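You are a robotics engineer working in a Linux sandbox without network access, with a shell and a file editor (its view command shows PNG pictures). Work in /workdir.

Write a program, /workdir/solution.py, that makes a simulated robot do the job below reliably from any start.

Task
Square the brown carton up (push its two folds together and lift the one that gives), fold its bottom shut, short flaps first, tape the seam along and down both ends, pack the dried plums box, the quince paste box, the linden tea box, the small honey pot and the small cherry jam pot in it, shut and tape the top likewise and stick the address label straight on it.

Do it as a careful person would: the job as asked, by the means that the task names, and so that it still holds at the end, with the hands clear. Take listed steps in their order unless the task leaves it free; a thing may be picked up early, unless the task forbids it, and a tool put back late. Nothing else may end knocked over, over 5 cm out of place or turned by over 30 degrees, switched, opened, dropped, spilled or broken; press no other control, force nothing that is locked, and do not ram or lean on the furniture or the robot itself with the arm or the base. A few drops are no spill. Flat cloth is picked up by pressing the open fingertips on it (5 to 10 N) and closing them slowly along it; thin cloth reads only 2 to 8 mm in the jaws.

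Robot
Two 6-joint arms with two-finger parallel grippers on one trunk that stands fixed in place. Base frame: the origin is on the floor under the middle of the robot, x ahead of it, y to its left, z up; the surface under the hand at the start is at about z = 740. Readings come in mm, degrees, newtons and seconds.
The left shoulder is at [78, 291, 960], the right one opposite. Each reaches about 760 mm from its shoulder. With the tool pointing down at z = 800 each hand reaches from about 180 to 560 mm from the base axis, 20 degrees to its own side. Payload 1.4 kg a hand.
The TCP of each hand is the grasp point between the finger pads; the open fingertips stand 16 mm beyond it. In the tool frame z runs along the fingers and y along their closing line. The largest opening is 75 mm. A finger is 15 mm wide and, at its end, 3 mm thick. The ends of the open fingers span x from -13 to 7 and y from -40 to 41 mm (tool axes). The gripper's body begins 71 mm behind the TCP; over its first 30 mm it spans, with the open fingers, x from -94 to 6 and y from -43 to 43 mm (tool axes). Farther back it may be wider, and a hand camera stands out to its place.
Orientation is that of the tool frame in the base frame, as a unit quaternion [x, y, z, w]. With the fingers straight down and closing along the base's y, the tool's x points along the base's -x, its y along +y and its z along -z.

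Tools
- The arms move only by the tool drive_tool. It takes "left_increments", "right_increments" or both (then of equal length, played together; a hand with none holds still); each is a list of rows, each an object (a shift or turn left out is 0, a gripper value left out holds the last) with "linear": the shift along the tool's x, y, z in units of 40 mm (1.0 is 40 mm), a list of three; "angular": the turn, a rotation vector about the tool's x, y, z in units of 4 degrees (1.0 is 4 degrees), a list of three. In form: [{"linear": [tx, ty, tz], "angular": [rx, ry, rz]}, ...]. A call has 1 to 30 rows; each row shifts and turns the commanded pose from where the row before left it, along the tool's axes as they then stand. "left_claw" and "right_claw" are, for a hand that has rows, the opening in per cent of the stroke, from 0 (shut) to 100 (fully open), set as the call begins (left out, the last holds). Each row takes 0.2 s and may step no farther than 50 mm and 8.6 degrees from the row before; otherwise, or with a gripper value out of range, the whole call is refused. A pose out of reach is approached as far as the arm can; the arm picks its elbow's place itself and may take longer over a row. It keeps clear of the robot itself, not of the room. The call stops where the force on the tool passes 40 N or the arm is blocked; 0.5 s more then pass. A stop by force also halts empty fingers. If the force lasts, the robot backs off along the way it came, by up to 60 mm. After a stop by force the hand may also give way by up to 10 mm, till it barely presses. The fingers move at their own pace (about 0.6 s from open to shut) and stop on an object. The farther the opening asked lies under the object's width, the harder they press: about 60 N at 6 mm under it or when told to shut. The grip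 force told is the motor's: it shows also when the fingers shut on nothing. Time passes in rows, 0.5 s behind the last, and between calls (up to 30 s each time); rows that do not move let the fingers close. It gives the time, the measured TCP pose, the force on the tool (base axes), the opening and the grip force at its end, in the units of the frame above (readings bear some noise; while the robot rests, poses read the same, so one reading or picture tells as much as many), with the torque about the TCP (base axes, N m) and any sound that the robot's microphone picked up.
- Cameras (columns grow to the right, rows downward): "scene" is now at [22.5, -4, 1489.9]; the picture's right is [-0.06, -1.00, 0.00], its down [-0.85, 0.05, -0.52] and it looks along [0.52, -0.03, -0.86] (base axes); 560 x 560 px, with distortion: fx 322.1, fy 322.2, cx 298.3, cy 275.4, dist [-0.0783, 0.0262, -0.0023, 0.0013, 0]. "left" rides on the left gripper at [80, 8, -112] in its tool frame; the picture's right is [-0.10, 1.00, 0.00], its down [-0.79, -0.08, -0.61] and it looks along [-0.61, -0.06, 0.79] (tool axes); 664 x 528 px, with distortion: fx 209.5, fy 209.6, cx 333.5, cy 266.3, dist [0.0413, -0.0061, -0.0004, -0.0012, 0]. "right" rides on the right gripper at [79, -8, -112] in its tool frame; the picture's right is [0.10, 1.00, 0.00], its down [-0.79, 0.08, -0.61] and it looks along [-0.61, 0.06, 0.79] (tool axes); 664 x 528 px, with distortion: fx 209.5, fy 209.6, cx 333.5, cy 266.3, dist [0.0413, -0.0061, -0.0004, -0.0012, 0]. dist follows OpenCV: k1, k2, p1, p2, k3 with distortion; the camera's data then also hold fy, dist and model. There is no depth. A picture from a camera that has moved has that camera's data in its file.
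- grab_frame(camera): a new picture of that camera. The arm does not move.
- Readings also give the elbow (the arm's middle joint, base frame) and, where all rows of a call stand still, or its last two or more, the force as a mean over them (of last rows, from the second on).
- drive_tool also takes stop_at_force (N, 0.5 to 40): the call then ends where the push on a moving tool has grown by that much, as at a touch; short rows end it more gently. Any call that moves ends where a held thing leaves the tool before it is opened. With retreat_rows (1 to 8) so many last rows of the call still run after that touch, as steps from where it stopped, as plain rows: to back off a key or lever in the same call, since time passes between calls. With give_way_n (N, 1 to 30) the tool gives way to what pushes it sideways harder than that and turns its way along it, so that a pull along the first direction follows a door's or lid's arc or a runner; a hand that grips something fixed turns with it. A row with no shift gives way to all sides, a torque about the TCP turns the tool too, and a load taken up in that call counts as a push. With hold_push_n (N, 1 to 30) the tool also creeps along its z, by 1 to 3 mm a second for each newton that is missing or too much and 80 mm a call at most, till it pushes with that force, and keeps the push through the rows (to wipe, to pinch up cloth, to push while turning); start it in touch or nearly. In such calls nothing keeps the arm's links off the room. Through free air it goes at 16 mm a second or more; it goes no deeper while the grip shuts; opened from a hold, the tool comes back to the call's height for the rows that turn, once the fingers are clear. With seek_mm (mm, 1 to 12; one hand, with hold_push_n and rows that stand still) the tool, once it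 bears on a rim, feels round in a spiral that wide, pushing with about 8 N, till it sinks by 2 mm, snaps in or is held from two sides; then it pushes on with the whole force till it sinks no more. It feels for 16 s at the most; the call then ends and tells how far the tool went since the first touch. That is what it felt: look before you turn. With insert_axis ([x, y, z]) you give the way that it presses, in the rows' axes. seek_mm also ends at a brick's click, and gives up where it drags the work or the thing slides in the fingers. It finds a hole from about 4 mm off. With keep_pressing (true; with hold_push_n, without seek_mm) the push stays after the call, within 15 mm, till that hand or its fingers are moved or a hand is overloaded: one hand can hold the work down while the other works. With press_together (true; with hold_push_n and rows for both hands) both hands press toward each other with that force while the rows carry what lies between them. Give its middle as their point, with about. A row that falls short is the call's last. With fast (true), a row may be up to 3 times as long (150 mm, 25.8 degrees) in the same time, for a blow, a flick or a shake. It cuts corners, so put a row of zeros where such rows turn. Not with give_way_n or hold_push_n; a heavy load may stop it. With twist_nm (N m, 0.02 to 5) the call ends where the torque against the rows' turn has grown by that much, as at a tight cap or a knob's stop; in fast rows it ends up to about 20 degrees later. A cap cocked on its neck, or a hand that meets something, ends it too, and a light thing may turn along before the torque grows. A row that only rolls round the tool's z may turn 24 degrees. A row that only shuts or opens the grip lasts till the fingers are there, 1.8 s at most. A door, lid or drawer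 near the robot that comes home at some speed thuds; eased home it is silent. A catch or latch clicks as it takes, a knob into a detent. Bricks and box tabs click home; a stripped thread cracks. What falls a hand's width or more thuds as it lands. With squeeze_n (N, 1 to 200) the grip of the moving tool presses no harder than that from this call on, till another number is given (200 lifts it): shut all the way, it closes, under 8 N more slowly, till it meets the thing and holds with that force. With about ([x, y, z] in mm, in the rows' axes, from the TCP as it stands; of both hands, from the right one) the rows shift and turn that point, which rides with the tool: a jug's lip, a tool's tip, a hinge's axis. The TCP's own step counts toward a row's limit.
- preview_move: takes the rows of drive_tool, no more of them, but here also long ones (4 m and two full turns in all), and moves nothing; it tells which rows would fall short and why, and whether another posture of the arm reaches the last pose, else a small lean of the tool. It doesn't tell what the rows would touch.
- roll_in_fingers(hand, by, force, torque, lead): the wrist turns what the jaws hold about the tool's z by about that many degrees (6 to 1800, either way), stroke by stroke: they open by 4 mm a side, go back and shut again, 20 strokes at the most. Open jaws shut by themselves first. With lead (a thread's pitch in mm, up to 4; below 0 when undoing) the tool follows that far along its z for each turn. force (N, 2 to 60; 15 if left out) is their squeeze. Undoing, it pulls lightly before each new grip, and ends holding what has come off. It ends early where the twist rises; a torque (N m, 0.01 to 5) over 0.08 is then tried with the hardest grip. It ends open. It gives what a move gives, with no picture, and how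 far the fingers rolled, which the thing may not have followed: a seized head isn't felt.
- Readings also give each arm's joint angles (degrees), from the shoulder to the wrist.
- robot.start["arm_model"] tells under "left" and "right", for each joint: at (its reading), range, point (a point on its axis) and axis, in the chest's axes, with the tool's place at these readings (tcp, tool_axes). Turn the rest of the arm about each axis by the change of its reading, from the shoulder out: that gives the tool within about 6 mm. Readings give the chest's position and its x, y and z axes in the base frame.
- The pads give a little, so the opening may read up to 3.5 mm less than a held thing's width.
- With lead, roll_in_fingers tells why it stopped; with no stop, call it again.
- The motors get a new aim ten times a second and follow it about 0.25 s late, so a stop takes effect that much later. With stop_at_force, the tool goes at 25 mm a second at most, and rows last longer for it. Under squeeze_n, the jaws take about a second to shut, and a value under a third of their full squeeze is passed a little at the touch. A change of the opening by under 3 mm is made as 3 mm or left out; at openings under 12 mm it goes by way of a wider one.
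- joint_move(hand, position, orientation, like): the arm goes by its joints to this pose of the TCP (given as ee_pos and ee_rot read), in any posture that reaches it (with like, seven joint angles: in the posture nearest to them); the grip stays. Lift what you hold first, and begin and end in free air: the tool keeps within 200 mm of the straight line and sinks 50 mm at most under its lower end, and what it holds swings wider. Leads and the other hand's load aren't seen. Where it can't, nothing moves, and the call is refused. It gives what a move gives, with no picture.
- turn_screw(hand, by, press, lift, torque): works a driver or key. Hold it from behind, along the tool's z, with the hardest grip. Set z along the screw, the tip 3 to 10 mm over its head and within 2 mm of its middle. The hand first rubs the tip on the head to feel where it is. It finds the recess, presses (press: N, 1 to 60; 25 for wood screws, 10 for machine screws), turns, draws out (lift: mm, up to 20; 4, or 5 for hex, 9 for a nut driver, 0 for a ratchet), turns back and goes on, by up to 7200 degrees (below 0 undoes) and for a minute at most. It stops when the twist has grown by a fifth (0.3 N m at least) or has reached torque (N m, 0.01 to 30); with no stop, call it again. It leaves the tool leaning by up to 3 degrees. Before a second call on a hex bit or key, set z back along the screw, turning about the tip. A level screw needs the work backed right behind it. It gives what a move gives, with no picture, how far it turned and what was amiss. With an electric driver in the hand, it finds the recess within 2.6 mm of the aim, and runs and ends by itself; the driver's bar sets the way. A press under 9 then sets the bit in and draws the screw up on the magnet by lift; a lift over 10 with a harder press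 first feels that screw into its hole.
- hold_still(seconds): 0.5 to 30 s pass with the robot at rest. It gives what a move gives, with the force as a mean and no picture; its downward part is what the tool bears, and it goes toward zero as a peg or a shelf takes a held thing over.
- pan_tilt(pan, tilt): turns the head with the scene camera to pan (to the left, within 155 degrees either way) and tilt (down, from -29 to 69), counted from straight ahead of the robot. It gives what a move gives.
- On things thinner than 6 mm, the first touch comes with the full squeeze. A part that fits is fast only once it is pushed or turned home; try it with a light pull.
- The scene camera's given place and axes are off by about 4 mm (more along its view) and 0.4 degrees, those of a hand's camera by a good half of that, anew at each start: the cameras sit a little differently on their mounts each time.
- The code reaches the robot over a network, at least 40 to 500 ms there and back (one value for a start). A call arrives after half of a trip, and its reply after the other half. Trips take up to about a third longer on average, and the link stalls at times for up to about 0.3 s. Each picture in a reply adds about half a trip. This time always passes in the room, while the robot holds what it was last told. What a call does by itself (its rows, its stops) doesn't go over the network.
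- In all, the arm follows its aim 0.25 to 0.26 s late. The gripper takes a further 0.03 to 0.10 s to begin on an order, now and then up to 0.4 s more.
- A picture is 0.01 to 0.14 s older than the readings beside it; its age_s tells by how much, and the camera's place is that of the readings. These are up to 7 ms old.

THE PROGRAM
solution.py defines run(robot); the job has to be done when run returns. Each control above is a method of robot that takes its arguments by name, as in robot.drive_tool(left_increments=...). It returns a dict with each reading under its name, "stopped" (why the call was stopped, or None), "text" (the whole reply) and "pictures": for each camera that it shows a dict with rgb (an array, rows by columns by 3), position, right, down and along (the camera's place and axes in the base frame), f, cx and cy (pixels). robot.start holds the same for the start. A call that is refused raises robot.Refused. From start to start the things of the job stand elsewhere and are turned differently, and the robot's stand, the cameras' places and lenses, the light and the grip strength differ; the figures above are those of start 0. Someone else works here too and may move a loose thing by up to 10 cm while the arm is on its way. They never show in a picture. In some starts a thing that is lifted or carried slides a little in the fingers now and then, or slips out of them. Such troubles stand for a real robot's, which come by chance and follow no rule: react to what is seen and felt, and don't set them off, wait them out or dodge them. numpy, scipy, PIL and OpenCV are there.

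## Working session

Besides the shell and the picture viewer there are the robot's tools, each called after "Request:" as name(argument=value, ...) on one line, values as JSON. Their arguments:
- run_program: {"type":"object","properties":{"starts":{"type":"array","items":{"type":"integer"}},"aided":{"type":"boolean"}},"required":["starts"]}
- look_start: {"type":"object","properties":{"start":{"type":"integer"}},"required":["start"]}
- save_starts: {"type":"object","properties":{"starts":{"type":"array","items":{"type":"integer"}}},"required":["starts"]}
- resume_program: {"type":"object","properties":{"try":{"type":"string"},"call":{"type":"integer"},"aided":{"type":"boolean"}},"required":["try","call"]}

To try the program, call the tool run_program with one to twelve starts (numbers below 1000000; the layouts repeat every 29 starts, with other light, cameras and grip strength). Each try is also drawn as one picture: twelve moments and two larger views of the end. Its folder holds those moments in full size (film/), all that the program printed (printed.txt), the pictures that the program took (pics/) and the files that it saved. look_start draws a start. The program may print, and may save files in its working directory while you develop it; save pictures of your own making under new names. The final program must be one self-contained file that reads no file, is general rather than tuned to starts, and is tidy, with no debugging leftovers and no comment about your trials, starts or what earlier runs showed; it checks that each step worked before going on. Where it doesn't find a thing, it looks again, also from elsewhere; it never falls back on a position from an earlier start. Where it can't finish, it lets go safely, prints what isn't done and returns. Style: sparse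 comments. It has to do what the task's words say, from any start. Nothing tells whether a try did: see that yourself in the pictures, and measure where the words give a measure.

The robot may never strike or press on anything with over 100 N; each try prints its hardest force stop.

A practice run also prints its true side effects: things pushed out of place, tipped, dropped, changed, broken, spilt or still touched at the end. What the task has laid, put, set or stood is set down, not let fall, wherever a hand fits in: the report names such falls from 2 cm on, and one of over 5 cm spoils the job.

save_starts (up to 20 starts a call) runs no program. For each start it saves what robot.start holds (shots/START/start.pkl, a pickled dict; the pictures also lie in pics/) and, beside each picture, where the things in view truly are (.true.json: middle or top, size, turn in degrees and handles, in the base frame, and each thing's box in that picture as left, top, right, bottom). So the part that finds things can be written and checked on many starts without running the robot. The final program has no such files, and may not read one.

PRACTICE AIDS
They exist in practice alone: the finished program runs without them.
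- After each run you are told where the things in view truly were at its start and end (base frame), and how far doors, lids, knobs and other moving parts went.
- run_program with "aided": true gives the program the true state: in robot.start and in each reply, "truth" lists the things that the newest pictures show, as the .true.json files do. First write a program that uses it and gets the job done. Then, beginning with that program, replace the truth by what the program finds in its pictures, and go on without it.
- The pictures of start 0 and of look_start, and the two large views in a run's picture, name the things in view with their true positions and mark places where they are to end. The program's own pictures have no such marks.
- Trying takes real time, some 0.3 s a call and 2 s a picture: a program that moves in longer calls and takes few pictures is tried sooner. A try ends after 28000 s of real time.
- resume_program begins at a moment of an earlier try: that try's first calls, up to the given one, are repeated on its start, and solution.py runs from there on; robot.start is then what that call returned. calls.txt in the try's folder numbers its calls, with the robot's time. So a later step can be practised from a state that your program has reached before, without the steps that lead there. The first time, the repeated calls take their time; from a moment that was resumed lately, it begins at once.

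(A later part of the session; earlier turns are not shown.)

```bash
cd /workdir; wc -l src/*.py dev/*.py; cat solution.py
```

```text
   367 src/a_core.py
   203 src/b_motion.py
    58 src/c_carton.py
   224 src/d_view.py
   340 src/e_eyes.py
   148 src/f_plan.py
   233 src/g_hands.py
   272 src/h_folding.py
   245 src/i_taping.py
   287 src/j_job.py
     4 dev/build.py
    71 dev/calfit.py
    17 dev/calmodel.py
    43 dev/calmodel2.py
    11 dev/cam.py
    34 dev/cases.py
    15 dev/conf.py
    89 dev/dry.py
    61 dev/ds.py
   156 dev/harness.py
    37 dev/kin.py
    11 dev/lab.py
     6 dev/lay.py
    37 dev/layouts.py
    41 dev/lib0.py
    13 dev/mark.py
    16 dev/mont.py
    28 dev/old.py
    13 dev/ov.py
     9 dev/plot.py
    18 dev/psearch.py
     7 dev/q.py
     7 dev/q2.py
   381 dev/rig.py
   143 dev/rig0.py
    20 dev/s1.py
    18 dev/s2.py
    17 dev/s3.py
    22 dev/spy.py
    31 dev/starts.py
    98 dev/steps.py
     3 dev/sub.py
    12 dev/summ.py
     8 dev/ts2.py
    28 dev/tsearch.py
    16 dev/view.py
     5 dev/vs2.py
    35 dev/vsearch.py
  3958 total
import sys; sys.path[:0]=['/workdir/src','/workdir/dev']
from harness import *
def run(robot): main(robot,most=6,seconds=3300)
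```

```bash
cd /workdir; cat src/a_core.py src/b_motion.py
```

```text
import itertools
import re
from contextlib import contextmanager, suppress
from functools import lru_cache, partial

import cv2
import numpy as np
from scipy import ndimage
from scipy.spatial.transform import Rotation, Slerp

TABLE = 740.0
X, Y, Z = np.eye(3)
SIDES = ('left', 'right')
SIGN = {'left': 1, 'right': -1}
JOINTS = [0, 1, 3, 4, 5, 6]
STIFFNESS = np.array([80., 80, 80, 10, 10, 10])          # N m per radian
UPPER_ARM, FOREARM, HAND_LINK, ELBOW_KINK = 264., 252.2, 74., 13.76
WRIST = np.array([-44., 0, -166.3])                      # where the last two joint axes meet, in the tool frame
DEADBAND = np.array([.22, .9, .72, .7, .8, .58])         # degrees that friction holds a joint back
MOST_BIAS = np.array([2., 2.5, 2.5, 7, 7, 6])
MOST_LEAD = 11                                           # degrees; beyond it a resting arm counts as blocked
LINK_BALLS, NO_LOAD = 17, np.zeros((0, 4))


class Trouble(Exception):
    pass


# ---------------------------------------------------------------- geometry

def unit(v):
    return np.asarray(v, float) / np.linalg.norm(v)


def turn(axis, degrees):
    x, y, z = unit(axis)
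    cross, angle = np.array([[0, -z, y], [z, 0, -x], [-y, x, 0]]), np.radians(degrees)[..., None, None]
    return np.eye(3) + np.sin(angle) * cross + (1 - np.cos(angle)) * (cross @ cross)


def frame(place=(0, 0, 0), axes=np.eye(3)):
    pose = np.zeros((*np.broadcast_shapes(np.shape(place)[:-1], axes.shape[:-2]), 4, 4))
    pose[..., :3, :3], pose[..., :3, 3], pose[..., 3, 3] = axes, place, 1
    return pose


def xyz(x, y, z):
    return np.stack(np.broadcast_arrays(x, y, z), -1).astype(float)


def ways(*choices):
    """All combinations, as one array for each list of choices."""
    return np.array(list(itertools.product(*choices)), float).T


def apply(pose, points):
    return np.asarray(points, float) @ pose[:3, :3].T + pose[:3, 3]


def inverse(pose):
    return frame(-pose[:3, :3].T @ pose[:3, 3], pose[:3, :3].T)


def nudge(pose, step):
    """The pose shifted by step[:3] mm and turned in place by step[3:] degrees, in base axes."""
    return frame(pose[:3, 3] + step[:3], cv2.Rodrigues(np.radians(step[3:]))[0] @ pose[:3, :3])


def gap(a, b):
    """The step that nudges pose a to pose b."""
    spin = Rotation.from_matrix(b[:3, :3] @ a[:3, :3].T).as_rotvec(degrees=True)
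    return np.r_[b[:3, 3] - a[:3, 3], spin]


def pointing(along, closing):
    """Tool axes with the fingers along one direction, closing along another."""
    z = unit(along)
    y = unit(closing - z * (z @ closing))
    return np.c_[np.cross(y, z), y, z]


def line(a, b, mm=10., degrees=None):
    step = gap(a, b)
    count = max(1, np.linalg.norm(step[:3]) / mm, np.linalg.norm(step[3:]) / (degrees or min(7, mm / 3)))
    return [nudge(a, step * t) for t in np.linspace(0, 1, int(np.ceil(count)) + 1)[1:]]


def route(poses, mm=10., degrees=None):
    return [p for a, b in zip(poses, poses[1:]) for p in line(a, b, mm, degrees)]


def wrap(degrees, period=360.):
    return (degrees + period / 2) % period - period / 2


def heading(v):
    return np.degrees(np.arctan2(v[1], v[0]))


def level(degrees):
    return xyz(np.cos(np.radians(degrees)), np.sin(np.radians(degrees)), 0)


def stand(x, y, yaw, z=TABLE):
    return frame(xyz(x, y, z), turn(Z, yaw))


def spot(pose):
    return np.array([*pose[:2, 3], heading(pose[:3, 0])])


def grid(*axes):
    return np.stack(np.meshgrid(*axes, indexing='ij'), -1).astype(float).squeeze()


DOWN = pointing(-Z, Y)
TIP = np.array([-1., 0, 15])


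def tip_at(place, axes, point=TIP):
    return frame(place, axes) @ frame(-np.asarray(point, float))


def back(pose, mm):
    return pose @ frame(np.multiply.outer(mm, -Z))


def lifted(pose, mm):
    return frame(np.multiply.outer(mm, Z)) @ pose


def wrench(poses, points, forces, torques=0.):
    """Forces at points as forces and torques (N mm) at the tool's poses."""
    return np.concatenate(np.broadcast_arrays(forces, np.cross(points - poses[..., :3, 3], forces) + torques), -1)


# ---------------------------------------------------------------- arms

class Arm:
    """One arm. Poses and joint angles are true ones unless they are called read or sent."""
    press = 0      # while planning: how hard it is going to press down

    def __init__(self, start, side):
        model = start['arm_model'][side]
        chest = frame(start['chest position'], Rotation.from_matrix(np.array(start['chest axes']).T).as_matrix())
        self.side = side
        self.zero = np.array(model['at'])[JOINTS]
        self.stops = np.array(model['range'])[JOINTS] + [.5, -.5]
        self.limits = self.stops + [1.5, -1.5]
        self.stops[2, 0], self.limits[2, 0] = 17, 22
        self.points = apply(chest, np.array(model['point'])[JOINTS])
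        self.axes = np.array([unit(chest[:3, :3] @ a) for a in np.array(model['axis'])[JOINTS]])
        self.tool = chest @ frame(model['tcp'], Rotation.from_matrix(np.array(model['tool_axes']).T).as_matrix())
        self.offset, self.base = np.zeros(6), np.eye(4)      # the calibration
        self.hold(None)
        self.read(start)
        self.asked = self.width
        self.lens = inverse(self.read_pose) @ camera_pose(start['pictures'][side])
        self.reset()

    def hold(self, thing, grasp=np.eye(4)):
        """Notes what the hand holds; grasp is the tool's pose in the thing's frame."""
        self.thing, self.grasp, self.weight, self.middle, self.load = thing, grasp, 0., np.zeros(3), NO_LOAD
        if thing:
            self.weight, self.middle, self.load = thing.weight, apply(inverse(grasp), thing.middle), filling(moved(inverse(grasp), thing.body))

    @contextmanager
    def as_if(self, thing=None, grasp=None, **state):
        saved = dict(vars(self))
        if thing:
            self.hold(thing, grasp)
        vars(self).update(state)
        try:
            yield
        finally:
            vars(self).update(saved)

    def read(self, reply):
        self.read_pose = frame(reply[self.side + '_ee_pos'], Rotation.from_quat(reply[self.side + '_ee_rot']).as_matrix())
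        self.read_q = np.array(reply[self.side + '_joint angles'])[JOINTS]
        self.width = reply[self.side + '_gripper_width']

    def reset(self, sent=None):
        self.sent, self.sent_q = self.read_pose if sent is None else sent, self.read_q
        self.aim, self.rub, self.lead, self.bias = self.q, np.zeros(6), np.zeros(6), np.zeros(6)
        self.anchored = False

    @property
    def q(self):
        return self.read_q + self.slack(self.read_q)

    @property
    def pose(self):
        return self.forward(self.q) @ inverse(self.nominal(self.read_q)) @ self.read_pose

    @property
    def goal(self):
        return self.forward(self.aim)

    def links(self, q):
        """Tool pose, joint places and joint axes for one or many sets of joint angles."""
        angles = np.radians(np.asarray(q) - self.zero)
        pose = np.broadcast_to(self.base, (*angles.shape[:-1], 4, 4)).copy()
        axes, place, points, directions = pose[..., :3, :3], pose[..., :3, 3], [], []
        for point, axis, angle in zip(self.points, self.axes, np.moveaxis(angles, -1, 0)):
            points.append(axes @ point + place)
            directions.append(axes @ axis)
            cross, angle = np.cross(np.eye(3), axis), angle[..., None, None]
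            axes[:] = axes @ (np.eye(3) + np.sin(angle) * cross + (1 - np.cos(angle)) * (cross @ cross))
            place[:] = points[-1] - axes @ point
        return pose @ self.tool, np.stack(points, -2), np.stack(directions, -2)

    def forward(self, q):
        return self.links(q)[0]

    def nominal(self, q):
        return inverse(self.base) @ self.forward(q)

    def slack(self, q):
        """How far the joints truly stand from their readings: their offsets, and the play and flex under the hand's weight."""
        pose, points, directions = self.links(q)
        middle = pose[..., None, :3, 3] + pose[..., None, :3, :3] @ [-35, 0, -120]
        torque = (np.cross(middle - points, -Z * .012) * directions).sum(-1)
        return self.offset + .18 * np.tanh(5 * torque) + 1.5 * torque / STIFFNESS

    def balls(self, q):
        """The room that hand, load and arm take, for each row of joint angles."""
        poses, points, directions = self.links(np.reshape(q, (-1, 6)))
        hand = np.vstack([hand_balls(self.width), self.load])
        centres = hand[:, :3] @ poses[:, :3, :3].transpose(0, 2, 1) + poses[:, None, :3, 3]
        wrist = poses[:, :3, 3] + poses[:, :3, :3] @ WRIST
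        shoulder, elbow, knuckle = points[:, 1], points[:, 2], points[:, 3]
        side = directions[:, 1] * np.sign(np.cross(Z, wrist - points[:, 0])[:, None] @ directions[:, 1, :, None])[:, 0]
        kink = elbow + (knuckle - elbow) * .056 + np.cross(knuckle - elbow, side) * .231
        motor = np.cross(wrist - knuckle, side) / HAND_LINK * 60
        bones = ((shoulder - Z * 40, elbow, 7), (kink, knuckle, 7), (knuckle + motor * .35, wrist + motor, 3))
        centres = np.concatenate([*[np.linspace(a, b, n, axis=1) for a, b, n in bones], centres], 1)
        radii = np.r_[np.repeat([42., 38, 35], [7, 7, 3]), hand[:, 3]]
        return np.concatenate([centres, np.broadcast_to(radii[:, None], (len(poses), len(radii), 1))], -1)

    def joints(self, poses):
        """Joint angles for many poses, and how many degrees each pose is from the nearest limit."""
        poses = inverse(self.base) @ np.asarray(poses)
        axes = poses[..., :3, :3]
        wrist = poses[..., :3, 3] + axes @ WRIST - self.points[0] * [1, 1, 0]
        pan = np.arctan2(wrist[..., 1], wrist[..., 0])
        out = np.stack([np.cos(pan), np.sin(pan), 0 * pan], -1)
        side = np.cross(Z, out)
        along = axes[..., 2]
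        dip = np.arctan2(-along[..., 2], (along * out).sum(-1))
        reach = np.hypot(wrist[..., 0], wrist[..., 1]) - 20 - HAND_LINK * np.cos(dip)
        rise = wrist[..., 2] - self.points[1, 2] + HAND_LINK * np.sin(dip)
        span = np.hypot(reach, rise)
        bend = np.arccos(np.clip((span ** 2 - UPPER_ARM ** 2 - FOREARM ** 2) / (2 * UPPER_ARM * FOREARM), -1, 1))
        shoulder = np.arctan2(reach, rise) - np.arctan2(FOREARM * np.sin(bend), UPPER_ARM + FOREARM * np.cos(bend))
        below = -out * np.sin(dip)[..., None] - Z * np.cos(dip)[..., None]
        roll = np.arctan2(-(below * axes[..., 1]).sum(-1), (below * axes[..., 0]).sum(-1))
        sway = np.arcsin(np.clip((along * side).sum(-1), -1, 1))
        mirror = -SIGN[self.side]
        q = np.degrees(np.stack([pan * mirror, shoulder, bend, dip - shoulder - bend, -sway * mirror, roll * mirror], -1))
        q = wrap(q + [0, 0, ELBOW_KINK, 90 - ELBOW_KINK, 90, 0])
        read = q - self.offset
        return q, np.minimum((read - self.limits[:, 0]) * [1, 1, .4, 1, 1, 1], self.limits[:, 1] - read).min(-1)      # a stretched arm is unsteady

    def solve(self, poses):
        """Joint angles for a pose or a path, or None where any of it is out of reach."""
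        q, room = self.joints(poses)
        return q if room.min() > -2.5 else None

    def give(self, q, force, point=(0, 0, 0)):
        """How far the command has to lead the joints to exert a force (and a torque, in N mm) at a point of the tool."""
        pose, points, directions = self.links(q)
        force, torque = force[..., None, :3], force[..., None, 3:] if force.shape[-1] == 6 else 0
        levers = pose[..., None, :3, 3] + pose[..., None, :3, :3] @ point - points
        return np.degrees(((np.cross(levers, force) + torque) * directions).sum(-1) / 1000 / STIFFNESS)

    def correct(self, point=None, normal=None, gain=.7):
        """Adds the joints' error to the command, except for what a surface that the point bears on accounts for."""
        error = self.aim - self.q
        if normal is not None:
            give = self.give(self.q, normal, point)
            error = error - give * (give * STIFFNESS @ error) / (give * STIFFNESS @ give)
        self.bias = np.clip(self.bias + gain * error, -MOST_BIAS, MOST_BIAS)

    def rows(self, path, leads):
        """The commanded poses for each step of a joint path; the command runs ahead of each joint by its friction."""
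        rows = []
        for q, lead in zip(path, leads):
            self.rub = np.clip(self.rub + (q - self.aim) / .15, -1, 1)
            self.aim, self.lead = q, lead
            if self.weight:
                lead = lead + self.give(q, Z * self.weight, self.middle)
            self.sent_q = np.clip(q - self.slack(q) + lead + self.bias + self.rub * (DEADBAND + .15 * np.abs(lead)), *self.stops.T)
            rows.append(line(self.sent, self.nominal(self.sent_q), 48, 8.4))
            self.sent = rows[-1][-1]
        return rows


def increment(a, b):
    step = gap(a, b).reshape(2, 3) @ a[:3, :3]
    return {'linear': (step[0] / 40).tolist(), 'angular': (step[1] / 4).tolist()} if a is not b else {}


def camera_pose(picture):
    axes = np.c_[picture['right'], picture['down'], picture['along']]
    return frame(picture['position'], Rotation.from_matrix(axes).as_matrix())


# ---------------------------------------------------------------- room taken by the arms

def chain(a, b, radius, count):
    return np.c_[np.linspace(a, b, count), np.broadcast_to(radius, count)]


@lru_cache(maxsize=64)
def hand_balls(width):
    """The hand as balls (x, y, z, radius) in the tool frame."""
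    parts = [chain([-44, 0, -105], [-44, 0, -185], 32, 4),
             chain([0, 0, -125], [70, 0, -122], 10, 5), chain([83, 0, -118], [83, 0, -118], 24, 1)]
    for y in (-30, -10, 10, 30):
        parts.append(chain([-7, y, -78], [-81, y, -78], 15, 5))
    parts += [chain([x, -38, -69], [x, 38, -69], 5, 5) for x in (2, -90)]
    for z, back, thick in ((13, -9, 3), (4, -14, 6), (-7, -23, 9), (-20, -35, 12), (-36, -57, 17), (-54, -94, 23)):
        r = thick / 2
        for side in (-1, 1):
            y = side * (width / 2 + r)
            parts.append(chain([6 - r, y, z], [back + r, y, z], r, 3 + (z < -30) + (z < -50)))
    return np.vstack(parts)


def box_distance(balls, pose, half):
    reach = np.abs((balls[..., :3] - pose[:3, 3]) @ pose[:3, :3]) - half
    return np.linalg.norm(np.maximum(reach, 0), axis=-1) + np.minimum(reach.max(-1), 0) - balls[..., 3]


def ball_distance(a, b):
    p, q = a[..., :3], b[..., :3]
    squares = p @ np.swapaxes(-2 * q, -1, -2)
    squares += (p ** 2).sum(-1)[..., None]
    squares += (q ** 2).sum(-1)[..., None, :] + 1e-3
    between = np.sqrt(squares, out=squares)
    between -= b[..., None, :, 3]
    return (between.min(-1) - a[..., 3]).min(-1)


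def block(pose, size):
    return pose, np.asarray(size, float) / 2


def cuboid(low, high):
    return block(frame(np.add(low, high) / 2), np.subtract(high, low))


def moved(pose, blocks):
    return [(pose @ place, half) for place, half in blocks]


def filling(blocks):
    balls = []
    for pose, half in blocks:
        radius = half.min()
        centres = ways(*[np.linspace(radius - h, h - radius, int(np.ceil(1.3 * (h / radius - 1.2))) + 1) for h in half]).T
        balls.append(np.c_[apply(pose, centres), np.full(len(centres), radius + 2)])
    return np.vstack(balls)


BODY = [block(frame([31, 0, 872]), [208, 830, 40]), block(frame([-37, 0, 1200]), [90, 90, 700])]
from a_core import *


# ---------------------------------------------------------------- moving

class Mover:
    """Both arms, and the blocks that free moves keep clear of."""

    def __init__(self, robot):
        self.robot, self.reply = robot, robot.start
        self.arms = {side: Arm(robot.start, side) for side in SIDES}
        self.left, self.right = self.arms['left'], self.arms['right']
        self.blocks = {'table': [block(frame([650, 0, TABLE - 50]), [800, 2000, 100])]}
        self.dice, self.sounds = np.random.default_rng(0), []

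    def take(self, reply):
        self.reply = reply
        self.sounds += [sound for sound in ('rip', 'snap') for row in reply['text'].split('\n') if row.startswith('heard') and sound in row]
        for arm in self.arms.values():
            arm.read(reply)
        return reply

    def wait(self, seconds):
        self.take(self.robot.hold_still(seconds=seconds))

    def other(self, arm):
        return self.right if arm is self.left else self.left

    def self_room(self, arm, q):
        """The robot keeps clear of itself by its readings."""
        balls = arm.balls(q - arm.offset)
        balls[..., :3] = apply(inverse(arm.base), balls[..., :3])
        body = np.min([box_distance(balls[:, 10:], *b).min(-1) for b in BODY], 0)
        return np.minimum(body - 31, ball_distance(balls[:, LINK_BALLS:], balls[:, :5]) - 15)

    def distance(self, balls, ignore=()):
        return np.min([box_distance(balls, *b).min(-1) for name, blocks in self.blocks.items() if name not in ignore for b in blocks], 0)

    def room(self, arm, q, margin=18):
        """For each row of joint angles, the clearance in mm beyond the margins."""
        balls, other = arm.balls(q), self.other(arm)
        return np.min([self.self_room(arm, q), ball_distance(balls, other.balls(other.aim)) - 35, self.distance(balls) - margin], 0)

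    def drive(self, paths, leads=None, rest=2, preview=False, regardless=False, **options):
        """Plays joint paths, one for each arm that moves. With preview, it moves nothing and returns False if the robot objects."""
        length = max(map(len, paths.values())) + rest
        plan = {arm: np.array([padded(paths.get(arm, [arm.aim]), length), padded((leads or {}).get(arm, [arm.lead]), length)]) for arm in self.arms.values()}
        saved = {arm: dict(vars(arm)) for arm in paths}
        rows, steps = {arm: [arm.sent] for arm in paths}, {arm: arm.rows(*plan[arm]) for arm in paths}
        for i, arm in itertools.product(range(length), paths):
            rows[arm] += padded(steps[arm][i], max(len(s[i]) for s in steps.values()))
        count = len(rows[arm]) - 1
        for i, part in enumerate(np.array_split(np.arange(count), -(-count // 30))):
            call = {arm.side + '_increments': [increment(*rows[arm][k:k + 2]) for k in part] for arm in paths}
            if preview and not i and 'fall short' in self.robot.preview_move(**call)['text']:
                for arm in paths:
                    vars(arm).update(saved[arm])
                return False
            reply = self.take(self.robot.drive_tool(**call, **options))
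            if reply['stopped'] or 'out of reach' in reply['text']:
                for arm in plan:
                    arm.reset(None if reply['stopped'] else reached(arm, rows[arm][part[0]:part[-1] + 2], reply['text']) if arm in paths else arm.sent)
                return self.resume(plan, reply['stopped'] or 'an arm fell short of its path', regardless)
        return True

    def resume(self, plan, reason, regardless):
        """Goes on after a harmless stop. A command that leads the arm by much may count as blocked or out of reach; it then presses less."""
        done = sum(np.abs(path - arm.q).sum(1) for arm, (path, _) in plan.items()).argmin()
        most = max(np.abs(lead[done:]).max() for _, lead in plan.values())
        pressing = 'blocked' in reason and most > 7 or 'fell short' in reason and most > 2.5
        if not (pressing or regardless and 'left the tool' in reason):
            raise Trouble(reason)
        return self.drive({arm: path[done:] for arm, (path, _) in plan.items()},
                          {arm: lead[done:] * (.75 if pressing else 1) for arm, (_, lead) in plan.items()}, regardless=regardless)

    def anchor(self, arm):
        """Makes the robot's commanded pose known again; for a hand in free air."""
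        arm.sent = arm.nominal(arm.sent_q)
        spin = Rotation.from_matrix(arm.sent[:3, :3]).as_quat()
        self.take(self.robot.joint_move(hand=arm.side, position=arm.sent[:3, 3].tolist(), orientation=spin.tolist()))
        arm.anchored = True

    def push(self, *moves, most=MOST_LEAD, **options):
        """Each move is (arm, poses) or (arm, poses, forces that the tool is to exert along them)."""
        paths, leads = {}, {}
        for arm, poses, *forces in moves:
            paths[arm] = arm.solve(poses)
            if paths[arm] is None:
                raise Trouble('the %s hand cannot reach along its path' % arm.side)
            lead = arm.give(paths[arm], np.asarray(forces[0] if forces else np.zeros(3), float))
            leads[arm] = lead * most / np.abs(lead).max(1, keepdims=True, initial=most)
        return self.drive(paths, leads, **options)

    def slide(self, arm, *poses, mm=12, **options):
        return self.push((arm, route([arm.goal, *poses], mm)), **options)

    def roomier(self, arm, pose, highest=60):
        """The nearest pose, from this one back or up, that leaves room for the errors of a free move."""
        behind, above = ways(range(0, 61, 12), range(0, highest + 1, 12))
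        poses = lifted(back(pose, behind), above)
        q, reach = arm.joints(poses)
        room = np.minimum(self.room(arm, q), 0) - 999 * (reach < 2) - 999 * (np.abs(q - q[0]).max(1) > highest / 6 + 20)
        return poses[(room - (behind + above) / 20).argmax()]

    def travel(self, arm, goal, pace=6):
        """A free move around the known blocks, to joint angles."""
        start = self.roomier(arm, arm.goal, 200)
        if not np.allclose(start, arm.goal):
            away = line(arm.goal, start, 12)
            self.drive({arm: arm.joints(away)[0]}, {arm: [np.zeros(6)]})
        ends = np.minimum(self.room(arm, [arm.aim, goal]), 0)

        def free(a, b):
            path = joint_line(a, b, 2.5)
            near = np.linalg.norm(arm.forward(path)[:, None, :3, 3] - arm.forward([arm.aim, goal])[:, :3, 3], axis=-1)
            return (self.room(arm, path) >= np.minimum(ends - 3 + near / 8, 0).min(-1)).all()

        for stops in self.detours(arm, goal, free):
            arm.bias = np.zeros(6)
            path = np.vstack([joint_line(a, b, pace) for a, b in zip(stops, stops[1:])])
            if self.drive({arm: path}, {arm: [np.zeros(6)]}, preview=True):
                return arm.anchored or self.anchor(arm)
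        raise Trouble('no free way for the %s hand' % arm.side)

    def come(self, arm, pose):
        """To a pose in free air, exactly."""
        near = self.roomier(arm, pose)
        if arm.solve([pose, near]) is None:
            raise Trouble('the %s hand cannot reach a pose' % arm.side)
        self.travel(arm, arm.solve(near))
        self.settle(arm, 3)
        if not np.allclose(near, pose):
            self.slide(arm, pose)
        self.settle(arm, times=2)

    def detours(self, arm, goal, free):
        """Free ways, as lists of postures, the shorter first. Those that swing a load upward come last."""
        def length(stops):
            return np.linalg.norm(np.diff(stops, axis=0) * [1.5, 1.5, 1, .7, .5, .3], axis=1).sum()

        def usable(vias):
            vias = np.clip(vias, *(arm.limits + arm.offset[:, None] + [3, -3]).T)
            return [via for some in np.array_split(vias, len(vias) // 50 + 1) for via in some[self.room(arm, some) > 0]]

        def leg(a, b):
            if (*a, *b) not in known:
                known[(*a, *b)] = free(a, b)
            return known[(*a, *b)]

        start, known = arm.aim, {}
        if free(start, goal):
            yield [start, goal]
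        spread = self.dice.normal(size=(500, 6)) * [14, 18, 20, 22, 15, 20] * self.dice.uniform(.3, 2, (500, 1))
        behind, above = ways((0, 50), (40, 80, 130))
        outs, ins = [usable(arm.joints(lifted(back(arm.forward(end), behind), above))[0]) for end in (start, goal)]
        every = outs + ins + usable(start + (goal - start) * self.dice.uniform(size=(500, 1)) + spread + [0, -10, -8, 0, 0, 0])
        for steepest in (-.3, .2, 1) if arm.thing else (1,):
            vias = sorted((via for via in every if arm.forward(via)[2, 2] <= steepest), key=lambda via: length([start, via, goal]))
            routes = sorted([[start, via, goal] for via in vias] + [[start, a, b, goal] for a in outs for b in ins], key=length)
            yield from (stops for stops in routes if all(map(leg, stops, stops[1:])))
            pairs = itertools.product([via for via in vias if leg(start, via)][:20], [via for via in vias if leg(via, goal)][:20])
            yield from ([start, a, b, goal] for a, b in pairs if leg(a, b))

    def grip(self, arm, mm, **options):
        self.take(self.robot.drive_tool(**{arm.side + '_increments': [{}], arm.side + '_claw': mm / .75}, **options))
        for each in self.arms.values() if self.reply['stopped'] else ():
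            each.reset()
        arm.asked, before = mm, mm
        for _ in range(6):
            if abs(arm.width - before) < .4:
                break
            before = arm.width
            self.wait(.5)
        return arm.width

    def settle(self, arm, mm=1.5, times=4):
        """Takes out what friction and sag have left of the error, in free air."""
        least, most = arm.bias - MOST_BIAS / 2, arm.bias + MOST_BIAS / 2
        for _ in range(times):
            error = arm.aim - arm.q
            if np.linalg.norm(gap(arm.pose, arm.goal) * [1, 1, 1, 1.5, 1.5, 1.5]) < mm:
                return
            off = np.abs(error) > .12
            turned = off & (arm.rub * error < 0)
            arm.bias = np.clip(arm.bias + error * (off & ~turned) * .9, least, most)
            arm.rub = np.where(off, np.sign(error), arm.rub)
            self.drive({arm: [arm.aim]}, rest=1)


def reached(arm, poses, text):
    """The commanded pose after a call that has ended at a row that fell short."""
    for side, row, mm in sorted(re.findall(r'(\w+) hand out of reach.*?row (\d+).*?short by ([\d.]+) mm', text), key=lambda found: found[0] != arm.side):
        a, b = poses[int(row) - 1:int(row) + 1]
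        return nudge(b, gap(b, a) * min(1, float(mm) / (np.linalg.norm(gap(a, b)[:3]) + 1e-6)) * (side == arm.side))
    return poses[-1]


def padded(rows, count):
    return list(rows) + [rows[-1]] * (count - len(rows))


def joint_line(a, b, degrees):
    return np.linspace(a, b, int(np.abs((b - a) * [1.3, 1.3, 1, .8, .8, .6]).max() / degrees) + 2)[1:]
```

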